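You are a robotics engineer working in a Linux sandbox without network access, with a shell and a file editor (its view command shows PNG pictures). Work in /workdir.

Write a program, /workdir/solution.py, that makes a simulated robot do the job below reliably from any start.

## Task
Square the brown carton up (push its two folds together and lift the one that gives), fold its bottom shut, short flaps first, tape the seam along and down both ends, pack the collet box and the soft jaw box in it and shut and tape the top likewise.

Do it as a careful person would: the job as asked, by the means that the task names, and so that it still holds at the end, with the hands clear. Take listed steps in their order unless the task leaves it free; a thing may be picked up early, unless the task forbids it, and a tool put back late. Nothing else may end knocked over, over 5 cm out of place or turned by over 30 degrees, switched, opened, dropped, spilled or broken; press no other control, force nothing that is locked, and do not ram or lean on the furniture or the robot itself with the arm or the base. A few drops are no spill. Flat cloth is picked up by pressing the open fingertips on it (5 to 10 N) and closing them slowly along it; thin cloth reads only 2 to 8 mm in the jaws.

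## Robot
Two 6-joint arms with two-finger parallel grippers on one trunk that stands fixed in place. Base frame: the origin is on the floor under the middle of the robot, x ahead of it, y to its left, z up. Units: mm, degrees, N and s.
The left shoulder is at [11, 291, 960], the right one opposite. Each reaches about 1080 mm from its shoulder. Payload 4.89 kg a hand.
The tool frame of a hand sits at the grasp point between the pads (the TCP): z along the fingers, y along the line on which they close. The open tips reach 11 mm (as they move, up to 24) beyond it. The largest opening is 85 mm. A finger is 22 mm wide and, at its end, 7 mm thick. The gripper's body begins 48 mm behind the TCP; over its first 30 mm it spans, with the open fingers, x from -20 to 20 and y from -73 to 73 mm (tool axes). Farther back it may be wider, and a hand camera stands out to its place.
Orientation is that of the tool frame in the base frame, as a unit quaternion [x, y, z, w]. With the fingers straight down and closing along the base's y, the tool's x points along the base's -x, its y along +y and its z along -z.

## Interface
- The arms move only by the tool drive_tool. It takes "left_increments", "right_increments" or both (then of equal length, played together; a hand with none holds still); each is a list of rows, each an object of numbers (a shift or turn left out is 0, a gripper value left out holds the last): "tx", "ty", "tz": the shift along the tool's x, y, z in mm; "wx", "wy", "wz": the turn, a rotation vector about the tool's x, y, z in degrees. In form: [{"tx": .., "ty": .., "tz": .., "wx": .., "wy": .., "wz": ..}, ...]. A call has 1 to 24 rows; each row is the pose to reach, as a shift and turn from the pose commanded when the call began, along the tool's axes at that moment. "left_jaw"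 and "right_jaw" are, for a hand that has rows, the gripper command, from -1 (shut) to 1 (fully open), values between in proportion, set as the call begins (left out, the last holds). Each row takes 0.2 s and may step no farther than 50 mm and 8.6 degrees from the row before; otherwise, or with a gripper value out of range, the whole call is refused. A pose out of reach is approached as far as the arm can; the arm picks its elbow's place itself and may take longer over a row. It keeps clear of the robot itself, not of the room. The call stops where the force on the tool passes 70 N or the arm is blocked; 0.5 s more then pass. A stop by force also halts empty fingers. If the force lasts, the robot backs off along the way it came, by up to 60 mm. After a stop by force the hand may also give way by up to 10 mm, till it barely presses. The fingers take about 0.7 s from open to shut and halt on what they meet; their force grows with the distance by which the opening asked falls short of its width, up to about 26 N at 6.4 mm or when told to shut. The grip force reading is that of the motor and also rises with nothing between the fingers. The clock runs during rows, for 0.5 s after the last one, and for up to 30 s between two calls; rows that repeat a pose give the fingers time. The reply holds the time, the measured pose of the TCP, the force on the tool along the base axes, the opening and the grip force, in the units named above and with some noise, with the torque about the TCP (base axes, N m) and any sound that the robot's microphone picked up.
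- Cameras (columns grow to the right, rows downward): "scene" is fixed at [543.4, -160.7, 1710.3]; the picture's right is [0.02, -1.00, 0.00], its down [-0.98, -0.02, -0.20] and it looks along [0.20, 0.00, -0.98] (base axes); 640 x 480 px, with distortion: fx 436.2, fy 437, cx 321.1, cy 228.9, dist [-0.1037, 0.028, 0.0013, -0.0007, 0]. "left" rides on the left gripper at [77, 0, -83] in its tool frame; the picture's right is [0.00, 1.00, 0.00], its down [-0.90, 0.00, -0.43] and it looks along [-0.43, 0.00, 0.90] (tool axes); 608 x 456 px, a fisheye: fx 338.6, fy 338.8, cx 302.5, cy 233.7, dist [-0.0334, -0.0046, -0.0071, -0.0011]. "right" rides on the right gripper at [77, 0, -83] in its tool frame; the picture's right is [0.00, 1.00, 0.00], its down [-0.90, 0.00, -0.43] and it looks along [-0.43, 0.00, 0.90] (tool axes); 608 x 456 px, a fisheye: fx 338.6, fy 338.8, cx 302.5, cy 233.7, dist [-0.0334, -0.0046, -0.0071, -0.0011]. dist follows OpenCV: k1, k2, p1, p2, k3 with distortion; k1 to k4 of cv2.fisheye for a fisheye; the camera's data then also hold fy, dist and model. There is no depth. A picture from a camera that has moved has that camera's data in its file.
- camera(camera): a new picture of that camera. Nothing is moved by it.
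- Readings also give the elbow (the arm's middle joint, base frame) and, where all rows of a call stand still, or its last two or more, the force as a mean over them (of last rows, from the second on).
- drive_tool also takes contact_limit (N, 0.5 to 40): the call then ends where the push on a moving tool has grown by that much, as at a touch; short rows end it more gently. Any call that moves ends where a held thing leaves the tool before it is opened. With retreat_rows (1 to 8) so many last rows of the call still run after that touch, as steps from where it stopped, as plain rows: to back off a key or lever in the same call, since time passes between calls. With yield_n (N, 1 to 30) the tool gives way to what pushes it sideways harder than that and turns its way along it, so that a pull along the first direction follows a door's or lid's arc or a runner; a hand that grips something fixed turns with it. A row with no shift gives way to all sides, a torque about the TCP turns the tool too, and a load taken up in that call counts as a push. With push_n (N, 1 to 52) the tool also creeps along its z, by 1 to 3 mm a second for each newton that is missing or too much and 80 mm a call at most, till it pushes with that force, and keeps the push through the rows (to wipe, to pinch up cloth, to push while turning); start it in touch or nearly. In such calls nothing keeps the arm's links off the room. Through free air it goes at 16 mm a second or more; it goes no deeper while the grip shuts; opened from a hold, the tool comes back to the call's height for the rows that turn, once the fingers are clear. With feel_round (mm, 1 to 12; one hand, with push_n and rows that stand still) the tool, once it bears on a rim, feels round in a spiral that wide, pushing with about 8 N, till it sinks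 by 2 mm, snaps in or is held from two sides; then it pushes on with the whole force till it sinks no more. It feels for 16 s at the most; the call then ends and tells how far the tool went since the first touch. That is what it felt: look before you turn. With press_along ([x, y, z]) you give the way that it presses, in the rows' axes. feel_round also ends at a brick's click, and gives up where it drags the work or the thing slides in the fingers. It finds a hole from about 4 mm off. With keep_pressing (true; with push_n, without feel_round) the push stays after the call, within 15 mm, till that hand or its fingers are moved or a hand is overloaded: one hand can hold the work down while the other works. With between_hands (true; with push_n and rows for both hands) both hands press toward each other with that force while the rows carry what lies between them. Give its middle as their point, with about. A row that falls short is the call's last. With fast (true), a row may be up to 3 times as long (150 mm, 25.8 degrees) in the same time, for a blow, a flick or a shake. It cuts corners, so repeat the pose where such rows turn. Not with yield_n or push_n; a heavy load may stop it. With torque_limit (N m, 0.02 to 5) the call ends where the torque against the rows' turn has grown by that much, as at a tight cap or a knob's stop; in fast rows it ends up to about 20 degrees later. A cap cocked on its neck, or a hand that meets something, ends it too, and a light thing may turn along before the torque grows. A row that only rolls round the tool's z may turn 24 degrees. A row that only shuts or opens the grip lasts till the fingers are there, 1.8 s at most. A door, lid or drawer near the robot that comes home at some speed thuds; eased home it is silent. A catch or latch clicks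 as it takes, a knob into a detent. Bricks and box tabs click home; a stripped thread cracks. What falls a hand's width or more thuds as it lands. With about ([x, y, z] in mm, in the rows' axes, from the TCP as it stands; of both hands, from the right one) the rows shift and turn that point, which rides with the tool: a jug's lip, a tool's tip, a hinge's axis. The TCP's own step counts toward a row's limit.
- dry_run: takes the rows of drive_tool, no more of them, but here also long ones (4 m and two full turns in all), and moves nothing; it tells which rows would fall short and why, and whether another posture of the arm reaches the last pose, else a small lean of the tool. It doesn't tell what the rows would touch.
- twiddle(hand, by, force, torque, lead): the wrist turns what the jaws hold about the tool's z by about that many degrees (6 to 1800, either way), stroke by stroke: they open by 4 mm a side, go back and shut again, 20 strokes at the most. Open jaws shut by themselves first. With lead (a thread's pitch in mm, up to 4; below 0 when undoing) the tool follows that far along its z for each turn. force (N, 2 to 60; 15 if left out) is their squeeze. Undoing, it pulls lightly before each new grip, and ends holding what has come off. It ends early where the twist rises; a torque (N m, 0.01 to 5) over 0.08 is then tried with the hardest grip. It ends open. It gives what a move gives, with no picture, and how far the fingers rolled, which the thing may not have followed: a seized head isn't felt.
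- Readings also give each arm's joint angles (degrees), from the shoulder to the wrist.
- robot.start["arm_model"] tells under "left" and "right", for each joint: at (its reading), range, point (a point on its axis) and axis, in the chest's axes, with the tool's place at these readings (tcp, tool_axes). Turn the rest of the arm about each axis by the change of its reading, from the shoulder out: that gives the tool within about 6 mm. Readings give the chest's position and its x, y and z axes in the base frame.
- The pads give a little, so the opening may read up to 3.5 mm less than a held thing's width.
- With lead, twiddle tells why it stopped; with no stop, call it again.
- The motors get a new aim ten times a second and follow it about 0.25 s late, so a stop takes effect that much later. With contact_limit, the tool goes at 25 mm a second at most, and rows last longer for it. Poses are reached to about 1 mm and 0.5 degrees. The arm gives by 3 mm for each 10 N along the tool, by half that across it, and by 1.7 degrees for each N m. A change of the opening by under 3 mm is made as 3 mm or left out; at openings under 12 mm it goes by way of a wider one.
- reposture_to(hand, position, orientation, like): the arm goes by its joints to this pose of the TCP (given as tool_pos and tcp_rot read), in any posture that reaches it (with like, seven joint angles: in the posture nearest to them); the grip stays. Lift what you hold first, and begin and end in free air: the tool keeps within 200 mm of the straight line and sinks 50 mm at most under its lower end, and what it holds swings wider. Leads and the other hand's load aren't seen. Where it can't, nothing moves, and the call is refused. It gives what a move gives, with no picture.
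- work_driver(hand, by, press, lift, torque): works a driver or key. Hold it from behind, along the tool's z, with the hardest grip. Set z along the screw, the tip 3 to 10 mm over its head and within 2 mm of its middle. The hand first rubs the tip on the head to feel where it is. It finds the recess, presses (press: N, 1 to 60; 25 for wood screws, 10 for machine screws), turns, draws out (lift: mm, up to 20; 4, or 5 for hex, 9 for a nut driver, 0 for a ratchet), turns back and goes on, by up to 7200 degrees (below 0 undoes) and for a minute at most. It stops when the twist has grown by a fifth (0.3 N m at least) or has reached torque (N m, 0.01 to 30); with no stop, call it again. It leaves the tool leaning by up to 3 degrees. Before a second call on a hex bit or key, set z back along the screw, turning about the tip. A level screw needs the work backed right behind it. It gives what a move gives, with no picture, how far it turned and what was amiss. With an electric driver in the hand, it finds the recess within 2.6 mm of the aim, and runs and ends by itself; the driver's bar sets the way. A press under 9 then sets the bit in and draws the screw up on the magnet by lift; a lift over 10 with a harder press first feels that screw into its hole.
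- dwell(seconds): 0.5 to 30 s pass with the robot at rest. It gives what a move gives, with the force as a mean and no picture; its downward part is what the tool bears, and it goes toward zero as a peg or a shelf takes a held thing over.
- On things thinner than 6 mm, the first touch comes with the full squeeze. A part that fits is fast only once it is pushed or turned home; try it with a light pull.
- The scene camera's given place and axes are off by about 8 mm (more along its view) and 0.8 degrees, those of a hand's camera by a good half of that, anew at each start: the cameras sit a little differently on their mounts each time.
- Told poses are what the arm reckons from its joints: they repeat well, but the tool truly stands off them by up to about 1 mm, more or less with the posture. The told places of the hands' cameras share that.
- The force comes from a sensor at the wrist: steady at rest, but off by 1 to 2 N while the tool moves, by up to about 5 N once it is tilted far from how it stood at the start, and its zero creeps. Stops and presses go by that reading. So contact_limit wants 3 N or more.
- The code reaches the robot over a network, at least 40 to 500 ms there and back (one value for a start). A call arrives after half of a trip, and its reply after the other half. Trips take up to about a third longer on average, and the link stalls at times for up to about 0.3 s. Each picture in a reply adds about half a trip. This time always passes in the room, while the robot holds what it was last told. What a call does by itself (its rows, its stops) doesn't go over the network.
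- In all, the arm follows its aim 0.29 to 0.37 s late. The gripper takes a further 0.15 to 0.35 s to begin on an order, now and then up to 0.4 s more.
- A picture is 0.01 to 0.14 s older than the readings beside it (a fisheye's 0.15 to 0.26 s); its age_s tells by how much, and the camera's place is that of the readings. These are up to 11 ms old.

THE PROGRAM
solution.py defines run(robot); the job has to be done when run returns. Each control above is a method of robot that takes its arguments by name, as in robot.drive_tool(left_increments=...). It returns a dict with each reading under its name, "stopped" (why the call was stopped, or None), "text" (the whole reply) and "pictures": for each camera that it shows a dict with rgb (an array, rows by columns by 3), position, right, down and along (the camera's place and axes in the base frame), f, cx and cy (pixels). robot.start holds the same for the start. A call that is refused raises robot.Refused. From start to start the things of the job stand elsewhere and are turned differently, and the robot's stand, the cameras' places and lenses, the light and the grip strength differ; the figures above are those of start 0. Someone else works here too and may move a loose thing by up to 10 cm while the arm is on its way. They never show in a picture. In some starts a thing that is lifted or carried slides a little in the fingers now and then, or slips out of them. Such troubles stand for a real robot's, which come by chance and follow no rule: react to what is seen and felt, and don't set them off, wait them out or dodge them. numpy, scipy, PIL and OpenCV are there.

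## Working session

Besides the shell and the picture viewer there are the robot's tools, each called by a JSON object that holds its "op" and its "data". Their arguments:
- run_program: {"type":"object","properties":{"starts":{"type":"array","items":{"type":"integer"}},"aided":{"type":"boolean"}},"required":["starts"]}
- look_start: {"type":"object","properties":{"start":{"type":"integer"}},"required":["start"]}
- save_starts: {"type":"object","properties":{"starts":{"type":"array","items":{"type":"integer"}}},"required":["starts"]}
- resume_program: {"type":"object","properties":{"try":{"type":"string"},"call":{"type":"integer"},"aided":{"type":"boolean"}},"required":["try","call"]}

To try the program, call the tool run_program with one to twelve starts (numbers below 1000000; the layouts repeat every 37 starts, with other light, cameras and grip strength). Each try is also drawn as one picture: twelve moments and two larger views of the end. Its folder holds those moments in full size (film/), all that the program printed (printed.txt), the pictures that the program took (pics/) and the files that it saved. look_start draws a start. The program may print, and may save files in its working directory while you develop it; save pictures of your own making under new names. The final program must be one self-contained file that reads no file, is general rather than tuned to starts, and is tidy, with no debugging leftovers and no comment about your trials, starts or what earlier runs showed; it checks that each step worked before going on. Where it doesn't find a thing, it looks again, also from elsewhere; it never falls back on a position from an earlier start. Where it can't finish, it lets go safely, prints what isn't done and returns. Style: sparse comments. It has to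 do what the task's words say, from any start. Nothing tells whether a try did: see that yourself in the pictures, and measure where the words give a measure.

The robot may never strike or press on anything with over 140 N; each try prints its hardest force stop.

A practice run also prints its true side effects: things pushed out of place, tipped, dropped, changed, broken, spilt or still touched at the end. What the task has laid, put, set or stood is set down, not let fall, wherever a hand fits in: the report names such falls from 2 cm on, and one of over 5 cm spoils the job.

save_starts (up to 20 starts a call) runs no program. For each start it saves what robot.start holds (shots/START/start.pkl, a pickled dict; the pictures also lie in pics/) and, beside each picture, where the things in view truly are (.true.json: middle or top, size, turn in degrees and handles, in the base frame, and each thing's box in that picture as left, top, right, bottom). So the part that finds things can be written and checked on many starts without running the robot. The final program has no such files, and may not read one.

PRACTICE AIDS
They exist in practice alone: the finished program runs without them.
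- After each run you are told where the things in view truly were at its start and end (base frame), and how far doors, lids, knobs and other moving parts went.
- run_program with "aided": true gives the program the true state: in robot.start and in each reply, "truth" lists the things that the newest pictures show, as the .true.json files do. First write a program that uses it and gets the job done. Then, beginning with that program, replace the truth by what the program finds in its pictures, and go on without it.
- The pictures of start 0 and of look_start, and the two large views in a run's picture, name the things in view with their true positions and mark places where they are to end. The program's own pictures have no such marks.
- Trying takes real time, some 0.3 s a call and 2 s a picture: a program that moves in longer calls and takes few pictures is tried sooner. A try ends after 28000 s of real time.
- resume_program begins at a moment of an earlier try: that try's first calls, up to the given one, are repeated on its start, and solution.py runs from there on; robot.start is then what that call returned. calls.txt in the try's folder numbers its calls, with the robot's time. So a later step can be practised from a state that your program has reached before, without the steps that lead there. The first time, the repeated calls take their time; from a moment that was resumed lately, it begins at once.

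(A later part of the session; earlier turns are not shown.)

```bash
cd /workdir; for s in 338 347; do echo == $s; ls runs/069_start$s; ls runs/069_start$s/pics | grep png | tr '\n' ' '; echo; wc -l runs/069_start$s/calls.txt; head -c 1500 runs/069_start$s/printed.txt; done
```

```text
== 338
calls.txt
film
film.png
pics
printed.txt
solution.py
000_left.png 000_right.png 000_scene.png 002_scene.png 006_left.png 010_left.png 013_left.png 017_left.png 023_right.png 026_right.png 030_right.png 034_right.png 038_scene.png 039_scene.png 042_left.png 046_left.png 050_left.png 056_right.png 059_scene.png 063_left.png 080_left.png 084_left.png 101_left.png 106_right.png 117_right.png 128_right.png 144_left.png 145_right.png 157_left.png 158_right.png 172_left.png 173_right.png 185_left.png 186_right.png 198_left.png 199_right.png 209_left.png 210_right.png 213_right.png 225_right.png 237_right.png 240_scene.png 243_left.png 246_left.png 249_left.png 253_right.png 257_right.png 260_right.png 265_scene.png 268_left.png 282_left.png 286_left.png 287_right.png 290_right.png 293_scene.png 296_left.png 299_left.png 302_left.png 306_right.png 309_right.png 313_right.png 318_scene.png 322_left.png 323_right.png 326_right.png 328_scene.png 331_left.png 334_left.png 337_left.png 341_right.png 344_right.png 348_right.png 353_scene.png 357_left.png 358_right.png 361_right.png 363_scene.png 366_left.png 369_left.png 372_left.png 376_right.png 379_right.png 382_right.png 388_scene.png 392_left.png 393_right.png 396_right.png 398_scene.png 401_left.png 404_left.png 407_left.png 411_right.png 414_right.png 417_right.png 425_right.png 427_scene.png 430_left.png 433_left.png 436_left.png 440_right.png 443_right.png 446_right.png 452_scene.png 456_left.png 457_right.png 460_right.png 462_scene.png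 465_left.png 468_left.png 471_left.png 475_right.png 478_right.png 481_right.png 486_scene.png 490_left.png 491_right.png 494_right.png 496_scene.png 499_left.png 502_left.png 505_left.png 509_right.png 512_right.png 515_right.png 520_scene.png 524_left.png 525_right.png 528_right.png 530_scene.png 533_left.png 536_left.png 539_left.png 543_right.png 546_right.png 549_right.png 554_scene.png 558_left.png 559_right.png 562_right.png 564_scene.png 567_left.png 570_left.png 573_left.png 576_right.png 578_scene.png 581_left.png 584_left.png 587_left.png 591_right.png 594_right.png 597_right.png 
552 runs/069_start338/calls.txt
Stopped, since the tape gun is not in sight. Not done: tape the bottom, turn it over, pack the boxes, fold the top, tape the top, put the tape gun back.
== 347
calls.txt
film
film.png
pics
printed.txt
solution.py
000_left.png 000_right.png 000_scene.png 002_scene.png 006_left.png 010_left.png 013_left.png 017_left.png 022_right.png 026_right.png 030_right.png 034_right.png 038_scene.png 039_scene.png 043_left.png 057_left.png 062_right.png 074_right.png 092_left.png 093_right.png 106_left.png 107_right.png 122_left.png 123_right.png 135_left.png 136_right.png 148_left.png 149_right.png 160_left.png 161_right.png 164_right.png 176_right.png 183_right.png 191_right.png 199_right.png 207_right.png 214_right.png 222_right.png 230_right.png 237_right.png 247_scene.png 251_left.png 252_right.png 255_right.png 263_right.png 270_right.png 278_right.png 285_right.png 293_right.png 300_right.png 308_right.png 315_right.png 323_right.png 332_scene.png 336_left.png 337_right.png 340_right.png 347_right.png 355_right.png 362_right.png 370_right.png 377_right.png 384_right.png 392_right.png 399_right.png 407_right.png 416_scene.png 420_left.png 421_right.png 424_right.png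 431_right.png 439_right.png 446_right.png 453_right.png 461_right.png 468_right.png 475_right.png 482_right.png 490_right.png 499_scene.png 503_left.png 504_right.png 507_right.png 514_right.png 521_right.png 529_right.png 536_right.png 543_right.png 551_right.png 558_right.png 565_right.png 570_scene.png 574_left.png 575_right.png 578_right.png 583_scene.png 587_left.png 588_right.png 591_right.png 596_scene.png 600_left.png 601_right.png 604_right.png 609_scene.png 613_left.png 614_right.png 617_right.png 
568 runs/069_start347/calls.txt
Stopped, since a thing lies out of reach. Not done: tape the bottom, turn it over, pack the boxes, fold the top, tape the top, put the tape gun back.
```

View /workdir/runs/069_start338/film.png

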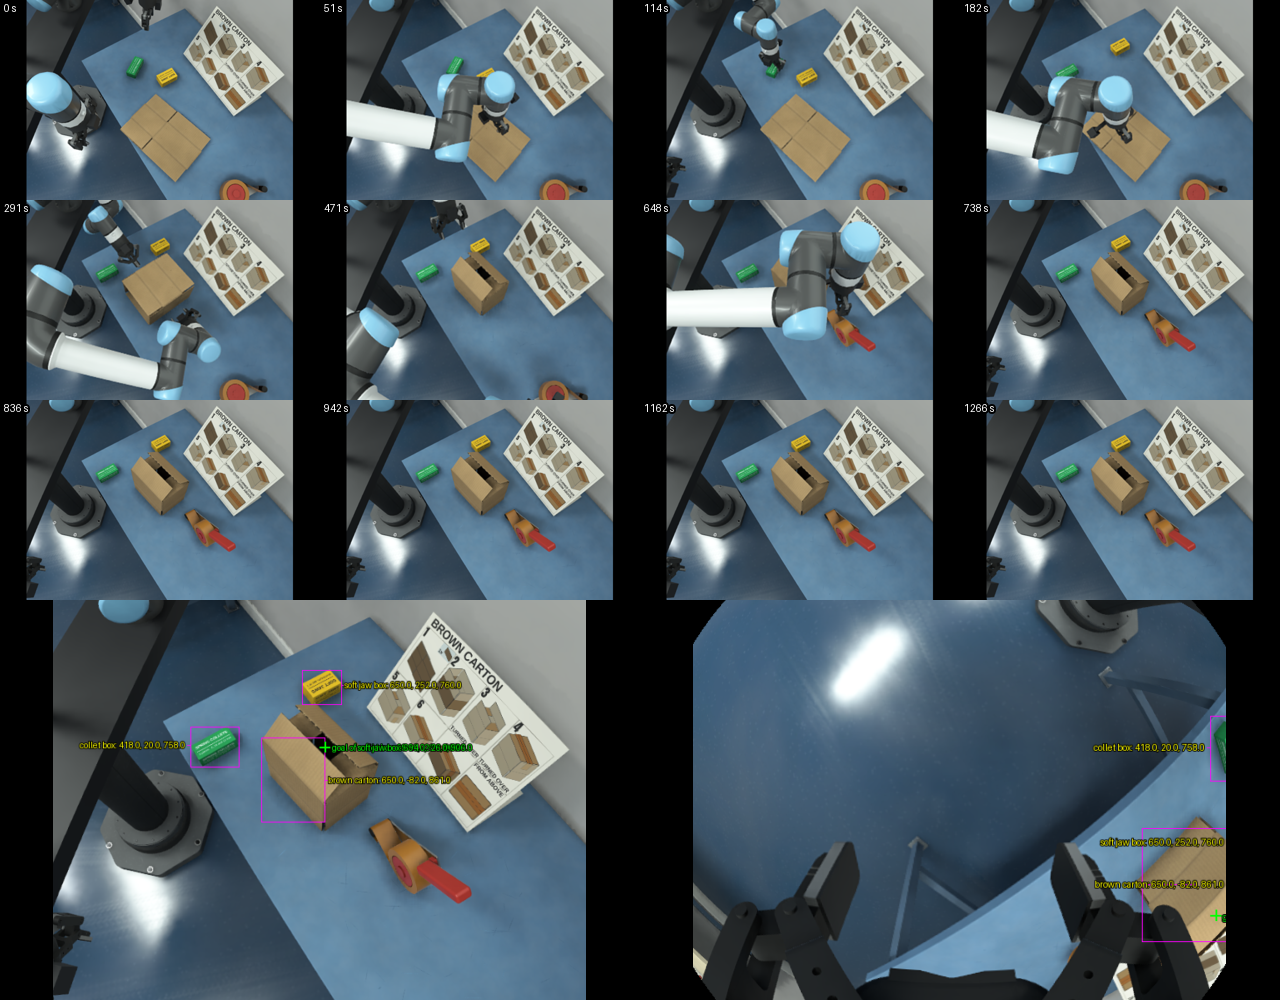

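View /workdir/runs/069_start347/film.png

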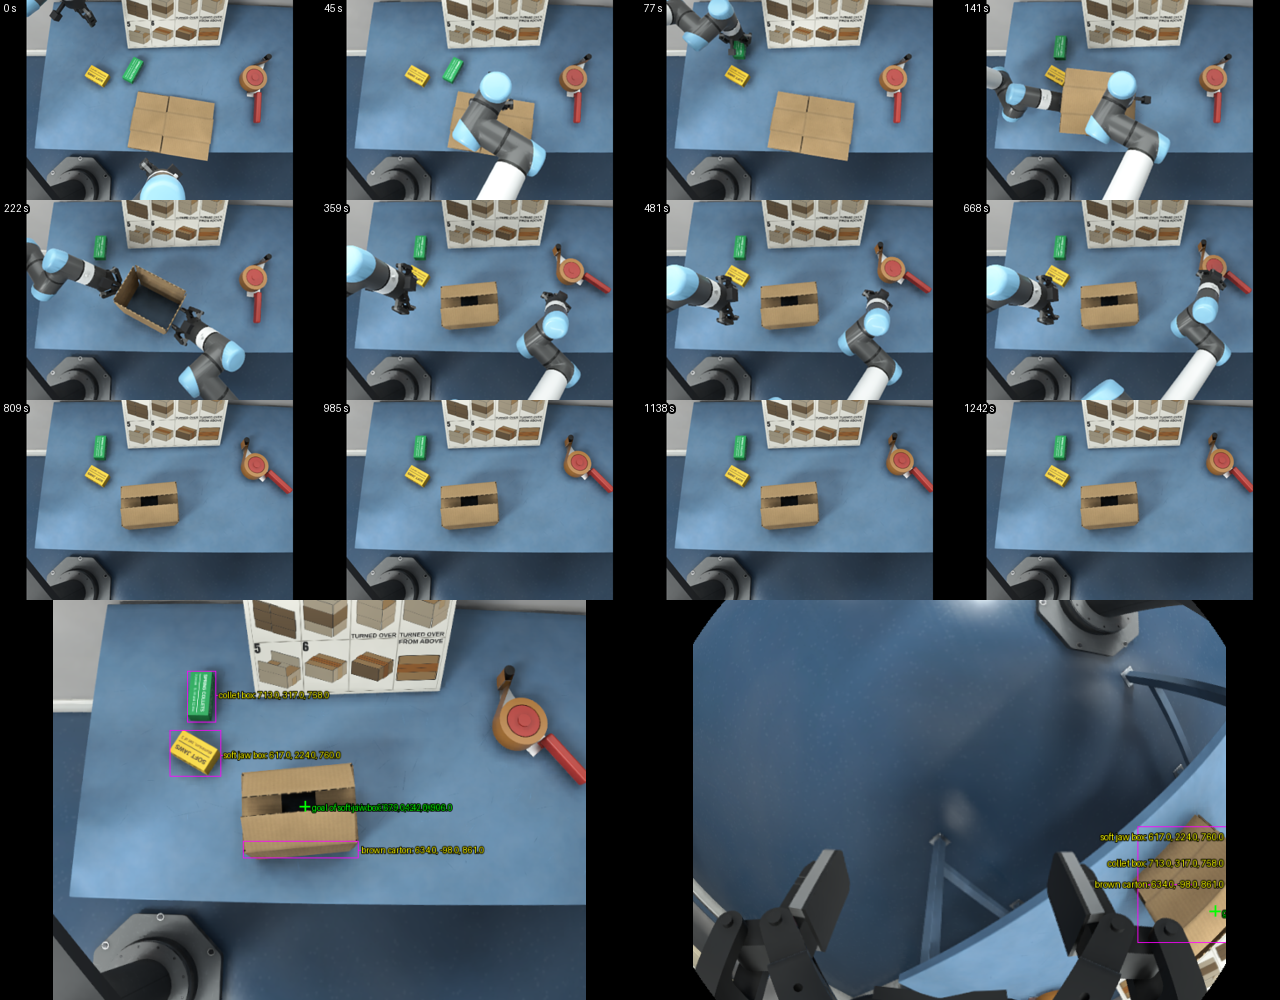

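```bash
cd /workdir; grep -n "^def \|^class \|    def " solution.py
```

```text
17:class Trouble(Exception):
23:def unit(v):
28:def cosd(a):
32:def sind(a):
36:def heading(yaw):
40:def wrap(angle, period=360):
44:def turn(axis, angle):
48:def axes(z, x):
54:def leaning(side, lean):
59:def placed(point, R, offset):
64:def located(pose, point):
68:def toward(start, goal, most):
72:def shifted(pose, by):
76:def compose(A, B):
80:def inverse(A):
84:def backed(pose, by):
88:def angle_between(A, B):
100:def solve(hand, pose):
124:def tool_axes(hand, q):
134:def slack(hand, pose):
140:def from_shoulder(point):
144:def joint_travel(hand, start, goal):
148:def raised(hand, pose, height):
156:def swing(hand, start, goal):
166:class Arms:
167:    def __init__(self, robot):
174:    def pose(self, hand):
178:    def force(self, hand):
181:    def width(self, hand):
184:    def wait(self, seconds=.5):
187:    def tare(self, *hands):
192:    def picture(self, camera):
196:    def rows(self, paths, step, twist):
211:    def move(self, left=None, right=None, step=30., twist=7., jaws=None, carrying=(), **options):
247:    def settle(self, *hands):
250:    def grip(self, rows=3, **jaws):
253:    def lift(self, hand, by, **options):
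256:    def travel(self, height, jaws=None, carrying=(), **goals):
267:    def come_down(self, height, jaws, **goals):
285:class View:
288:    def __init__(self, name, picture, mounts):
300:    def frame(self):
305:    def project(self, points):
323:    def shows(self, points):
327:    def mask(self, colour):
333:    def sample(self, image, points):
337:def pixels(image, q):
343:def level_grid(centre, R, half_x, half_y, step):
350:def blocks(parts):
354:def hits(shape, eye, points):
362:def on_blocks(shape, index, local):
367:def outline(view, shape, spacing):
389:def edges_near(view, field, points, along, out, reach):
409:def half_way(view, q, normal):
418:def contrast(view, colour, ground):
423:def fit(views, model, guess, spread, colour, ground='table', cameras=(), spacing=10.):
433:    def misses(y):
468:def level(yaw):
472:def carton_blocks(centre, R, corner=90., upper=(0, 0, 0, 0), lower=(0, 0, 0, 0)):
489:def lying_carton(x, y, yaw, corner, **flaps):
496:class Carton(NamedTuple):
505:    def centre(self):
509:    def top(self):
513:    def ways(self):
517:    def turned(self):
521:    def shape(self, p):
526:    def fitted(self, views, spacing=10.):
532:def box_blocks(x, y, yaw, size, floor):
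543:def disc(pose, centre, radius, half_thickness):
549:def lying_gun(x, y, yaw, rest='side'):
554:def gun_blocks(pose):
564:def overhead(height):
568:def patches(mask, grid, close, shrink):
578:def rectangles(view, colour, height, least_area):
587:def flat_carton(p):
591:def slot_darkness(view, x, y, yaw):
599:def find_flat(view):
608:def find_opened(view):
613:def box_inside(view, name, carton):
622:def tape_shows(view, carton):
632:def find_box(view, name, floor=TABLE, ground='table'):
643:def find_gun(view):
655:def find_table(view):
667:def squared_off(seen):
669:    def on_front_edge(R):
678:def filled(outline_xy, grid):
682:def inside(outline_xy, point):
697:def upright(point, yaw):
704:def above(hand, spot, yaw, height):
713:def pinch(centre, yaw, swung, gap, hold):
722:def on_flap(hinge, out, fold, R, radius=52., gap=0., face=1):
730:def paths(steps):
734:def handle_grip(along, lean, depth=1.):
739:def trailing_grip(angle):
749:def gun_near(pose, goal, distance, angle):
753:def gun_upright(roller, way, angle):
761:class Taping:
764:    def __init__(self, job):
771:    def gun(self, along, height, angle):
774:    def roller(self):
778:    def move(self, *points, step=8, **options):
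787:    def check_grip(self):
791:    def bear_on_end(self, side, height, angle):
803:    def up_right_end(self):
818:    def along_seam(self, middle):
832:    def down_left_end(self):
843:    def leave(self):
855:    def run(self):
865:class Job:
866:    def __init__(self, robot):
875:    def view(self, camera):
878:    def passing(self):
882:    def view_from(self, hand, pose):
887:    def go_home(self, *hands):
892:    def search(self, finder, what, hands=HANDS):
906:    def calibrate(self):
922:    def survey(self):
930:    def from_leaflet(self, point):
933:    def from_carton(self, point):
939:    def clearance(self, point):
943:    def room(self, pose):
946:    def work_spot(self):
951:        def cost(p):
958:    def end_views(self, hands, over):
969:    def see_carton(self, hands=HANDS, others=()):
971:        def best(fits):
994:    def stroke(self, hand, path, height, opening):
1000:        def possible(pose):
1003:        def reached(side, lean):
1007:        def room(pose):
1010:        def merit(option):
1019:    def drag(self, hand, path, height, opening):
1033:    def loose_boxes(self):
1036:    def note_boxes(self, view):
1041:    def see_box(self, name):
1049:    def free_box(self, name):
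1054:        def space(p):
1060:    def take_box(self, name):
1085:    def set_down(self, pose, opening):
1091:    def put_back(self):
1101:    def aside(self, point):
1109:    def parking_spot(self, name):
1113:        def cost(p):
1119:    def park_box(self, name):
1139:    def make_room(self):
1148:    def see_flat(self):
1156:    def slide_flat(self):
1170:    def lift_fold(self):
1175:        def left(s, h=3., lean=0.):
1178:        def right(s, h):
1181:        def at(angle, squeeze=0.):
1186:        def squeeze():
1211:    def square(self):
1224:    def hold_for(self, carton):
1231:    def handle(self, yaw, turning):
1239:        def at_start(gap):
1242:        def at_goal(rise, gap, swung=last):
1263:    def lies_at(self, yaw, distance, angle):
1266:    def turn_to(self, turns):
1275:    def in_place(self):
1278:    def check_carton(self, others=()):
1287:    def stand_up(self):
1290:    def turn_over(self):
1295:    def at_short_flaps(self, fold, gap=0.):
1300:    def at_long_flaps(self, fold, gap=0., radius=52., face=1):
1306:    def bend_flaps(self, at, folds, lead=0, **options):
1310:        def both(fold, gap=0.):
1323:    def expect(self, near=None, short=None, far=None):
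1330:    def tuck(self):
1336:        def on_corner(fold):
1356:    def shut(self, short_fold, utmost):
1382:    def fold_bottom(self):
1385:    def fold_top(self):
1390:    def splay(self):
1399:    def at_box_inside(self, xy, yaw, size, rise):
1406:    def lower_into_place(self, name):
1419:    def retake_box(self, name, view):
1437:    def see_inside(self):
1444:    def pack(self):
1463:    def see_gun(self):
1475:    def tip_gun(self, rest):
1485:    def flip_gun(self):
1501:    def holds_gun(self):
1504:    def note_gun_home(self):
1508:    def grip_handle(self, grip):
1519:    def leave_handle(self):
1524:    def drag_gun(self, goal, rest='side'):
1536:    def pull_gun(self, rest):
1545:    def slide_gun(self, goal):
1557:    def within_reach(self, grip, spare, spread):
1561:        def cost(change):
1568:    def gun_path(self, lying):
1575:    def see_grip(self):
1579:        def hub(p):
1587:    def take_gun(self):
1603:    def lay_gun_down(self):
1611:    def tape(self):
1626:    def return_gun(self):
1637:    def withdraw(self):
1650:    def attempt(self, step):
1665:    def finish(self):
1670:def run(robot):
```

```bash
cd /workdir; sed -n 1,470p solution.py
```

```text
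import re
from contextlib import suppress
from itertools import product, takewhile
from typing import NamedTuple

import numpy as np
import cv2
from scipy.spatial.transform import Rotation

UP = np.array([0., 0., 1.])
HANDS = ('left', 'right')
SIDES = {'left': -1, 'right': 1}
TIP = 23.5          # shut fingertips beyond the TCP
HAND_OUTLINE = np.array([[98, 0, -105], [-56, 0, -100], [0, 73, -60], [0, -73, -60]])


class Trouble(Exception):
    pass


# ---------------------------------------------------------------- geometry

def unit(v):
    v = np.asarray(v, float)
    return v / np.linalg.norm(v)


def cosd(a):
    return np.cos(np.radians(a))


def sind(a):
    return np.sin(np.radians(a))


def heading(yaw):
    return np.array([cosd(yaw), sind(yaw), 0.])


def wrap(angle, period=360):
    return (angle + period / 2) % period - period / 2


def turn(axis, angle):
    return Rotation.from_rotvec(unit(axis) * np.radians(angle)).as_matrix()


def axes(z, x):
    z = unit(z)
    x = unit(x - z * (x @ z))
    return np.column_stack([x, np.cross(z, x), z])


def leaning(side, lean):
    """Tool axes with the wrist leaning toward `side` and the camera on that side."""
    return axes(-UP * cosd(lean) - side * sind(lean), side * cosd(lean) - UP * sind(lean))


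def placed(point, R, offset):
    """The pose that puts the tool point `offset` at `point`."""
    return np.asarray(point, float) - R @ np.asarray(offset, float), R


def located(pose, point):
    return pose[0] + pose[1] @ np.asarray(point, float)


def toward(start, goal, most):
    return start + (goal - start) * min(1., most / (np.linalg.norm(goal - start) + 1e-9))


def shifted(pose, by):
    return pose[0] + by, pose[1]


def compose(A, B):
    return A[0] + A[1] @ B[0], A[1] @ B[1]


def inverse(A):
    return -A[1].T @ A[0], A[1].T


def backed(pose, by):
    return pose[0] - pose[1][:, 2] * by, pose[1]


def angle_between(A, B):
    return np.degrees(Rotation.from_matrix(A.T @ B).magnitude())


# ---------------------------------------------------------------- kinematics

MIRROR = np.diag([1., -1., 1.])
SHOULDER = np.array([60., -420., 960.])
UPPER, FORE, SIDE, WRIST, HAND = 425., 392., 134., 100., 242.
LIMITS = np.array([[-170, 170], [-95, 112], [2, 164], [-66, 273], [0, 170], [-175, 175]], float)


def solve(hand, pose):
    """Joint angles, the stretch from shoulder to wrist, and the places of the wrist's joints."""
    p, R = pose
    if hand == 'left':
        p, R = MIRROR @ p, MIRROR @ R @ MIRROR
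    z = R[:, 2]
    w = p - HAND * z - SHOULDER
    q1 = np.arctan2(w[1], w[0]) - np.arcsin(min(1., SIDE / np.hypot(w[0], w[1])))
    out = np.array([np.cos(q1), np.sin(q1), 0.])
    side = np.cross(UP, out)
    link = unit(np.cross(z, side) + 1e-9)
    w1 = w - WRIST * link
    stretch = np.hypot(w1 @ out, w1[2])
    q3 = np.arccos(np.clip((stretch ** 2 - UPPER ** 2 - FORE ** 2) / (2 * UPPER * FORE), -1, 1))
    q2 = np.arctan2(w1 @ out, w1[2]) - np.arctan2(FORE * np.sin(q3), UPPER + FORE * np.cos(q3))
    q4 = q2 + q3 + np.pi / 2 - np.arctan2(link @ out, link[2])
    q5 = np.arccos(np.clip(z @ side, -1, 1))
    q6 = np.arctan2(R[:, 0] @ np.cross(link, z), -R[:, 0] @ link)
    q = np.degrees([q1, q2, q3, q4, q5, q6])
    q[3] = wrap(q[3] - 103.5) + 103.5
    points = SHOULDER + np.array([w1 - 127 * side, w1, w])
    return q, stretch, points @ MIRROR if hand == 'left' else points


def tool_axes(hand, q):
    out = heading(q[0])
    side = np.cross(UP, out)
    pitch = q[1] + q[2] + 90 - q[3]
    link = out * sind(pitch) + UP * cosd(pitch)
    z = cosd(q[4]) * side + sind(q[4]) * np.cross(side, link)
    R = axes(z, -cosd(q[5]) * link + sind(q[5]) * np.cross(link, z))
    return MIRROR @ R @ MIRROR if hand == 'left' else R


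def slack(hand, pose):
    """Positive where the arm reaches the pose; about degrees or mm to spare."""
    q, stretch, _ = solve(hand, pose)
    return min((q - LIMITS[:, 0]).min(), (LIMITS[:, 1] - q).min(), q[4] - 8, UPPER + FORE - 2 - stretch)


def from_shoulder(point):
    return np.linalg.norm(point[:2] - SHOULDER[:2])


def joint_travel(hand, start, goal):
    return np.abs(solve(hand, goal)[0] - solve(hand, start)[0]).max()


def raised(hand, pose, height):
    """The pose taken up to a height, and drawn toward the shoulder if it is out of reach there."""
    p = pose[0] + UP * max(0., height - pose[0][2])
    inward = unit((SHOULDER * [1, SIDES[hand], 1] - p) * [1, 1, 0])
    options = [(p + inward * back, pose[1]) for back in range(0, int(p[2] - pose[0][2]) + 1, 10)]
    return next((option for option in options if slack(hand, option) > 5), options[0])


def swing(hand, start, goal):
    """A straight path whose turn follows the joints, so that none passes its end."""
    qa, qb = solve(hand, start)[0], solve(hand, goal)[0]
    n = int(max(np.abs(qb - qa)[3:].max() / 12, angle_between(start[1], goal[1]) / 12)) + 1
    return [(start[0] + (goal[0] - start[0]) * s, tool_axes(hand, qa + (qb - qa) * s))
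            for s in np.arange(1, n) / n] + [goal]


# ---------------------------------------------------------------- the arms

class Arms:
    def __init__(self, robot):
        self.robot = robot
        self.read = dict(robot.start)
        self.aim = {h: self.pose(h) for h in HANDS}
        self.zero = {h: np.zeros(3) for h in HANDS}
        self.heard = ''

    def pose(self, hand):
        return (np.array(self.read[hand + '_tool_pos'], float),
                Rotation.from_quat(self.read[hand + '_tcp_rot']).as_matrix())

    def force(self, hand):
        return np.array(self.read[hand + '_force'], float) - self.zero[hand]

    def width(self, hand):
        return float(self.read[hand + '_width'])

    def wait(self, seconds=.5):
        self.read.update(self.robot.dwell(seconds=seconds))

    def tare(self, *hands):
        self.wait()
        for h in hands:
            self.zero[h] = np.array(self.read[h + '_force'], float)

    def picture(self, camera):
        self.read.update(self.robot.camera(camera=camera))
        return self.read['pictures'][camera]

    def rows(self, paths, step, twist):
        at = dict(self.aim)
        rows = {h: [] for h in paths}
        for i in range(max(len(p) for p in paths.values())):
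            to = {h: p[min(i, len(p) - 1)] for h, p in paths.items()}
            n = max(max(np.linalg.norm(to[h][0] - at[h][0]) / step, angle_between(at[h][1], to[h][1]) / twist)
                    for h in paths)
            n = int(n - 1e-6) + 1
            for h in paths:
                spin = Rotation.from_matrix(at[h][1].T @ to[h][1]).as_rotvec()
                rows[h] += [(at[h][0] + (to[h][0] - at[h][0]) * s, at[h][1] @ Rotation.from_rotvec(spin * s).as_matrix())
                            for s in np.arange(1, n + 1) / n]
                at[h] = to[h]
        return rows

    def move(self, left=None, right=None, step=30., twist=7., jaws=None, carrying=(), **options):
        """Drives through poses; jaws are openings in mm. False if a touch, or the loss of what is carried, ended it."""
        paths = {h: p if isinstance(p, list) else [p] for h, p in zip(HANDS, (left, right)) if p is not None}
        rows = self.rows(paths, step, twist)
        while any(rows.values()):
            call = dict(options)
            for h in rows:
                p0, R0 = self.aim[h]
                call[h + '_increments'] = [
                    dict(zip(('tx', 'ty', 'tz', 'wx', 'wy', 'wz'), map(float, [
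                        *(R0.T @ (p - p0)), *Rotation.from_matrix(R0.T @ R).as_rotvec(degrees=True)])))
                    for p, R in rows[h][:24]]
                if jaws and h in jaws:
                    call[h + '_jaw'] = float(np.clip(jaws[h] / 42.5 - 1, -1, 1))
            reply = self.robot.drive_tool(**call)
            self.read.update(reply)
            self.heard += ' ' + (reply.get('heard') or '')
            if reply['stopped']:
                self.settle(*HANDS)
                lost = 'left the tool' in reply['stopped']
                if 'as much as was asked' in reply['stopped'] or lost and any(h + ' hand' in reply['stopped'] for h in carrying):
                    return False
                if not lost:
                    raise Trouble('a move was stopped')
                done = max(int(re.search(r'row (\d+)', reply['stopped']).group(1)) - 1, 0)
                rows = self.rows({h: rows[h][done:] for h in rows}, step, twist)
                continue
            for h in rows:
                self.aim[h], rows[h] = rows[h][:24][-1], rows[h][24:]
                if any(key.startswith(h + ' hand') for key in reply):
                    miss = np.linalg.norm(self.pose(h)[0] - self.aim[h][0]) + angle_between(self.pose(h)[1], self.aim[h][1])
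                    if miss > 10:
                        self.settle(h)
                        raise Trouble(f'the {h} arm fell short')
        return True

    def settle(self, *hands):
        self.aim.update({h: self.pose(h) for h in hands})

    def grip(self, rows=3, **jaws):
        self.move(jaws=jaws, **{h: [self.aim[h]] * rows for h in jaws})

    def lift(self, hand, by, **options):
        self.move(**{hand: raised(hand, self.aim[hand], self.aim[hand][0][2] + by)}, **options)

    def travel(self, height, jaws=None, carrying=(), **goals):
        """Up to `height`, across and down to the goals."""
        paths = {}
        self.settle(*goals)
        for h, goal in goals.items():
            a, b = raised(h, self.aim[h], height), raised(h, goal, height)
            paths[h] = a, swing(h, a, b), goal
        n = max(len(p[1]) for p in paths.values())
        paths = {h: [a] + [mid[(i * len(mid)) // n] for i in range(n)] + [goal] for h, (a, mid, goal) in paths.items()}
        return self.move(jaws=jaws, step=45., twist=8., carrying=carrying, **paths)

    def come_down(self, height, jaws, **goals):
        """Travels to above the goals and lowers the hands gently."""
        self.travel(height, jaws, **{h: raised(h, goal, height) for h, goal in goals.items()})
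        if not self.move(step=5, contact_limit=8, **goals):
            raise Trouble('a hand met something on its way down')
        self.tare(*goals)


# ---------------------------------------------------------------- pictures

TABLE, TABLE_DEPTH = 740., 700.
TABLE_COLOUR = np.array([104., 142., 177.])
COLOURS = {     # ranges of hue from, hue to, saturation from, saturation to
    'table': [(185, 240, .17, 1)], 'card': [(12, 50, .17, .56)], 'brown': [(12, 45, .17, 1), (45, 50, .17, .5)],
    'yellow': [(42, 100, .5, 1), (52, 100, .22, 1)], 'green': [(115, 180, .25, 1)],
    'red': [(-25, 12, .35, 1)], 'warm': [(-25, 47, .25, 1)]}


class View:
    """A picture, balanced on the table's colour, and its camera."""

    def __init__(self, name, picture, mounts):
        self.name, self.data, self.mounts = name, picture, mounts
        self.size = picture['rgb'].shape[1::-1]
        self.rgb = picture['rgb'].astype(np.float32) / 255
        patch = self.sample(self.rgb, level_grid(np.array([650., 0., TABLE]), np.eye(3), 450, 450, 10))
        hue, saturation, value = cv2.split(cv2.cvtColor(patch, cv2.COLOR_RGB2HSV))
        blue = (hue > 180) & (hue < 240) & (saturation > .17)
        if blue.sum() > 40:
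            blue &= value > .75 * np.percentile(value[blue], 85)
            self.rgb *= (TABLE_COLOUR / 255 / np.median(patch[blue], axis=0)).astype(np.float32)
        self.hsv = cv2.cvtColor(cv2.GaussianBlur(self.rgb, (0, 0), .6), cv2.COLOR_RGB2HSV)

    def frame(self):
        told = np.column_stack([self.data[k] for k in ('right', 'down', 'along')])
        mount = self.mounts[self.name]
        return self.data['position'] + told @ mount[:3], told @ Rotation.from_rotvec(mount[3:], degrees=True).as_matrix()

    def project(self, points):
        eye, R = self.frame()
        x, y, z = np.moveaxis((points - eye) @ R, -1, 0)
        c, k = self.data, self.data['dist']
        if c['model'] == 'fisheye':
            r = np.hypot(x, y) + 1e-9
            t = np.arctan2(r, z)
            t2 = np.minimum(t, 1.2) ** 2
            s = t * (1 + t2 * (k[0] + t2 * (k[1] + t2 * (k[2] + t2 * k[3])))) / r
            x, y = x * s, y * s
        else:
            x, y = x / np.maximum(z, 1.), y / np.maximum(z, 1.)
            r2 = np.minimum(x * x + y * y, 1.8)
            s = 1 + r2 * (k[0] + r2 * (k[1] + r2 * k[4]))
            x, y = (x * s + 2 * k[2] * x * y + k[3] * (r2 + 2 * x * x),
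                    y * s + k[2] * (r2 + 2 * y * y) + 2 * k[3] * x * y)
        return np.stack([c['f'] * x + c['cx'], c['fy'] * y + c['cy']], -1)

    def shows(self, points):
        q = self.project(points)
        return ((q > 2) & (q < np.array(self.size) - 3)).all(-1)

    def mask(self, colour):
        hue, saturation, value = cv2.split(self.hsv)
        within = [((hue - first) % 360 <= last - first) & (saturation >= least) & (saturation <= most)
                  for first, last, least, most in COLOURS[colour]]
        return (np.any(within, axis=0) & (value > (.3 if colour == 'table' else .16))).astype(np.float32)

    def sample(self, image, points):
        return pixels(image, self.project(points))


def pixels(image, q):
    q = q.astype(np.float32)
    flat = q.reshape(1, -1, 2) if q.ndim == 2 else q
    return cv2.remap(image, flat, None, cv2.INTER_LINEAR).reshape(q.shape[:-1] + image.shape[2:])


def level_grid(centre, R, half_x, half_y, step):
    x, y = np.meshgrid(np.arange(-half_x, half_x + 1e-6, step), np.arange(-half_y, half_y + 1e-6, step))
    return centre + x[..., None] * R[:, 0] + y[..., None] * R[:, 1]


# ---------------------------------------------------------------- fitting shapes made of blocks

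def blocks(parts):
    return tuple(np.array(column, float) for column in zip(*parts))


def hits(shape, eye, points):
    centres, Rs, halves = shape
    origin = np.einsum('mi,mij->mj', eye - centres, Rs)
    way = np.einsum('ni,mij->nmj', points - eye, Rs) + 1e-9
    a, b = (-halves - origin) / way, (halves - origin) / way
    return (np.minimum(a, b).max(-1) < np.maximum(a, b).min(-1)).any(-1)


def on_blocks(shape, index, local):
    centres, Rs, halves = shape
    return centres[index] + np.einsum('nij,nj->ni', Rs[index], local * halves[index])


def outline(view, shape, spacing):
    """Points of the blocks' edges on the outline in this view, and the way out of the shape at each."""
    index, local, along = [], [], []
    for i, half in enumerate(shape[2]):
        for k in range(3):
            n = int(2 * half[k] / spacing)
            for s in (np.arange(n) + .5) * 2 / max(n, 1) - 1:
                for corner in ((1, 1), (1, -1), (-1, 1), (-1, -1)):
                    index.append(i)
                    local.append(np.insert(np.array(corner, float), k, s))
                    along.append(shape[1][i][:, k])
    index, local = np.array(index), np.array(local)
    eye = view.frame()[0]
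    points = on_blocks(shape, index, local)
    out = np.cross(along, points - eye)
    out /= np.linalg.norm(out, axis=1, keepdims=True) + 1e-9
    covered = [hits(shape, eye, points + out * d) for d in (-5, -.3, .3, 5)]
    out[covered[2]] *= -1
    keep = (covered[0] == covered[1]) & (covered[2] == covered[3]) & (covered[1] != covered[2]) & view.shows(points)
    return index[keep], local[keep], np.array(along)[keep], out[keep]


def edges_near(view, field, points, along, out, reach):
    """Where the field falls through zero across each edge: pixels, normals, and which were found."""
    q = view.project(points)
    tangent, outward = view.project(points + along) - q, view.project(points + out) - q
    normal = tangent[:, ::-1] * [1, -1] / (np.linalg.norm(tangent, axis=1, keepdims=True) + 1e-9)
    scale = (normal * outward).sum(1)
    normal *= np.sign(scale)[:, None]
    span = max(2., reach * np.median(np.abs(scale)))
    t = np.arange(-span - 4, span + 4.01, .5)
    profile = pixels(field, q[:, None] + t[:, None] * normal[:, None])
    i = np.arange(8, len(t) - 8)
    falls = ((profile[:, i] > 0) & (profile[:, i + 1] <= 0)
             & (sum(profile[:, i - d] for d in (3, 5, 7)) > 1.5) & (sum(profile[:, i + d] for d in (4, 6, 8)) < -1.5))
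    best = i[np.where(falls, np.abs(t[i]), 1e3).argmin(1)]
    before, after = profile[np.arange(len(q)), best], profile[np.arange(len(q)), best + 1]
    shift = t[best] + .5 * before / np.maximum(before - after, 1e-6)
    wrong = (profile[:, len(t) // 2 - 7] < -.5) | (profile[:, len(t) // 2 + 7] > .5)
    return q + shift[:, None] * normal, normal, falls.any(1), wrong


def half_way(view, q, normal):
    """Moves edge pixels to where the colour is half way from inside to outside, which blur does not shift."""
    profile = pixels(view.rgb, q[:, None] + np.arange(-5, 5.01, .5)[:, None] * normal[:, None])
    outer = profile[:, -3:].mean(1, keepdims=True)
    step = profile[:, :3].mean(1, keepdims=True) - outer
    share = np.clip(((profile - outer) * step).sum(-1) / ((step ** 2).sum(-1) + 1e-9), 0, 1)
    return q + np.clip((share - .5).sum(1) / 2, -2, 2)[:, None] * normal


def contrast(view, colour, ground):
    thing = view.mask(colour)
    return cv2.GaussianBlur(thing - (view.mask(ground) if ground else 1 - thing), (0, 0), .8)


def fit(views, model, guess, spread, colour, ground='table', cameras=(), spacing=10.):
    """Fits model(parameters) to its outline on the table, and with it the mounts of the named cameras.
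    Returns the parameters, the count of outline points that agree, and the share that contradict."""
    fields = [contrast(view, colour, ground) for view in views]
    mounts, guess, n = views[0].mounts, np.array(guess, float), len(guess)
    prior = np.concatenate([guess] + [np.zeros(6)] * len(cameras))
    sigma = np.concatenate([spread] + [np.array([4, 4, 5, .5, .5, .5]) * (2 if c == 'scene' else 1) for c in cameras])
    x = np.concatenate([guess] + [mounts[c] for c in cameras])
    found = []

    def misses(y):
        mounts.update({c: y[n + 6 * i:n + 6 * i + 6] for i, c in enumerate(cameras)})
        shape = model(y[:n])
        return np.concatenate([((view.project(on_blocks(shape, index, local)) - q) * normal).sum(1)
                               for view, index, local, q, normal in found])

    for reach, soft in ((24, 8.), (14, 4.), (8, 2.), (4, 1.), (3, .8)):
        shape, found, against = model(x[:n]), [], 0
        for view, field in zip(views, fields):
            index, local, along, out = outline(view, shape, spacing)
            if len(index):
                q, normal, ok, wrong = edges_near(view, field, on_blocks(shape, index, local), along, out, reach)
                if ground:
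                    q = half_way(view, q, normal)
                found.append((view, index[ok], local[ok], q[ok], normal[ok]))
                against += wrong.sum()
        if sum(len(f[1]) for f in found) < 8:
            return guess, 0, 1.
        for _ in range(3):
            r = misses(x)
            J = np.column_stack([(misses(x + d) - r) / .02 for d in np.eye(len(x)) * .02])
            w = .3 / (1 + (r / soft) ** 2)
            x = x - np.linalg.solve(J.T @ (J * w[:, None]) + np.diag(sigma ** -2.), J.T @ (w * r) + (x - prior) / sigma ** 2)
    agree = int((np.abs(misses(x)) < 1.5).sum())
    return x[:n], agree, against / (agree + against + 1e-9)


# ---------------------------------------------------------------- the things

LONG, WIDE, HIGH, BOARD, FLAP = 100., 70., 50.5, 3.5, 70.      # half inside sizes, board, flap length
ON_FLAPS, ON_BOTTOM, ON_SIDE = HIGH + FLAP, HIGH + 2.5, WIDE + BOARD      # heights of the carton's middle
FLOOR = 45.     # the inside floor below the carton's middle
BOXES = {'collet box': ('green', np.array([105., 48., 36.])), 'soft jaw box': ('yellow', np.array([90., 55., 40.]))}


def level(yaw):
    return turn(UP, yaw)
```

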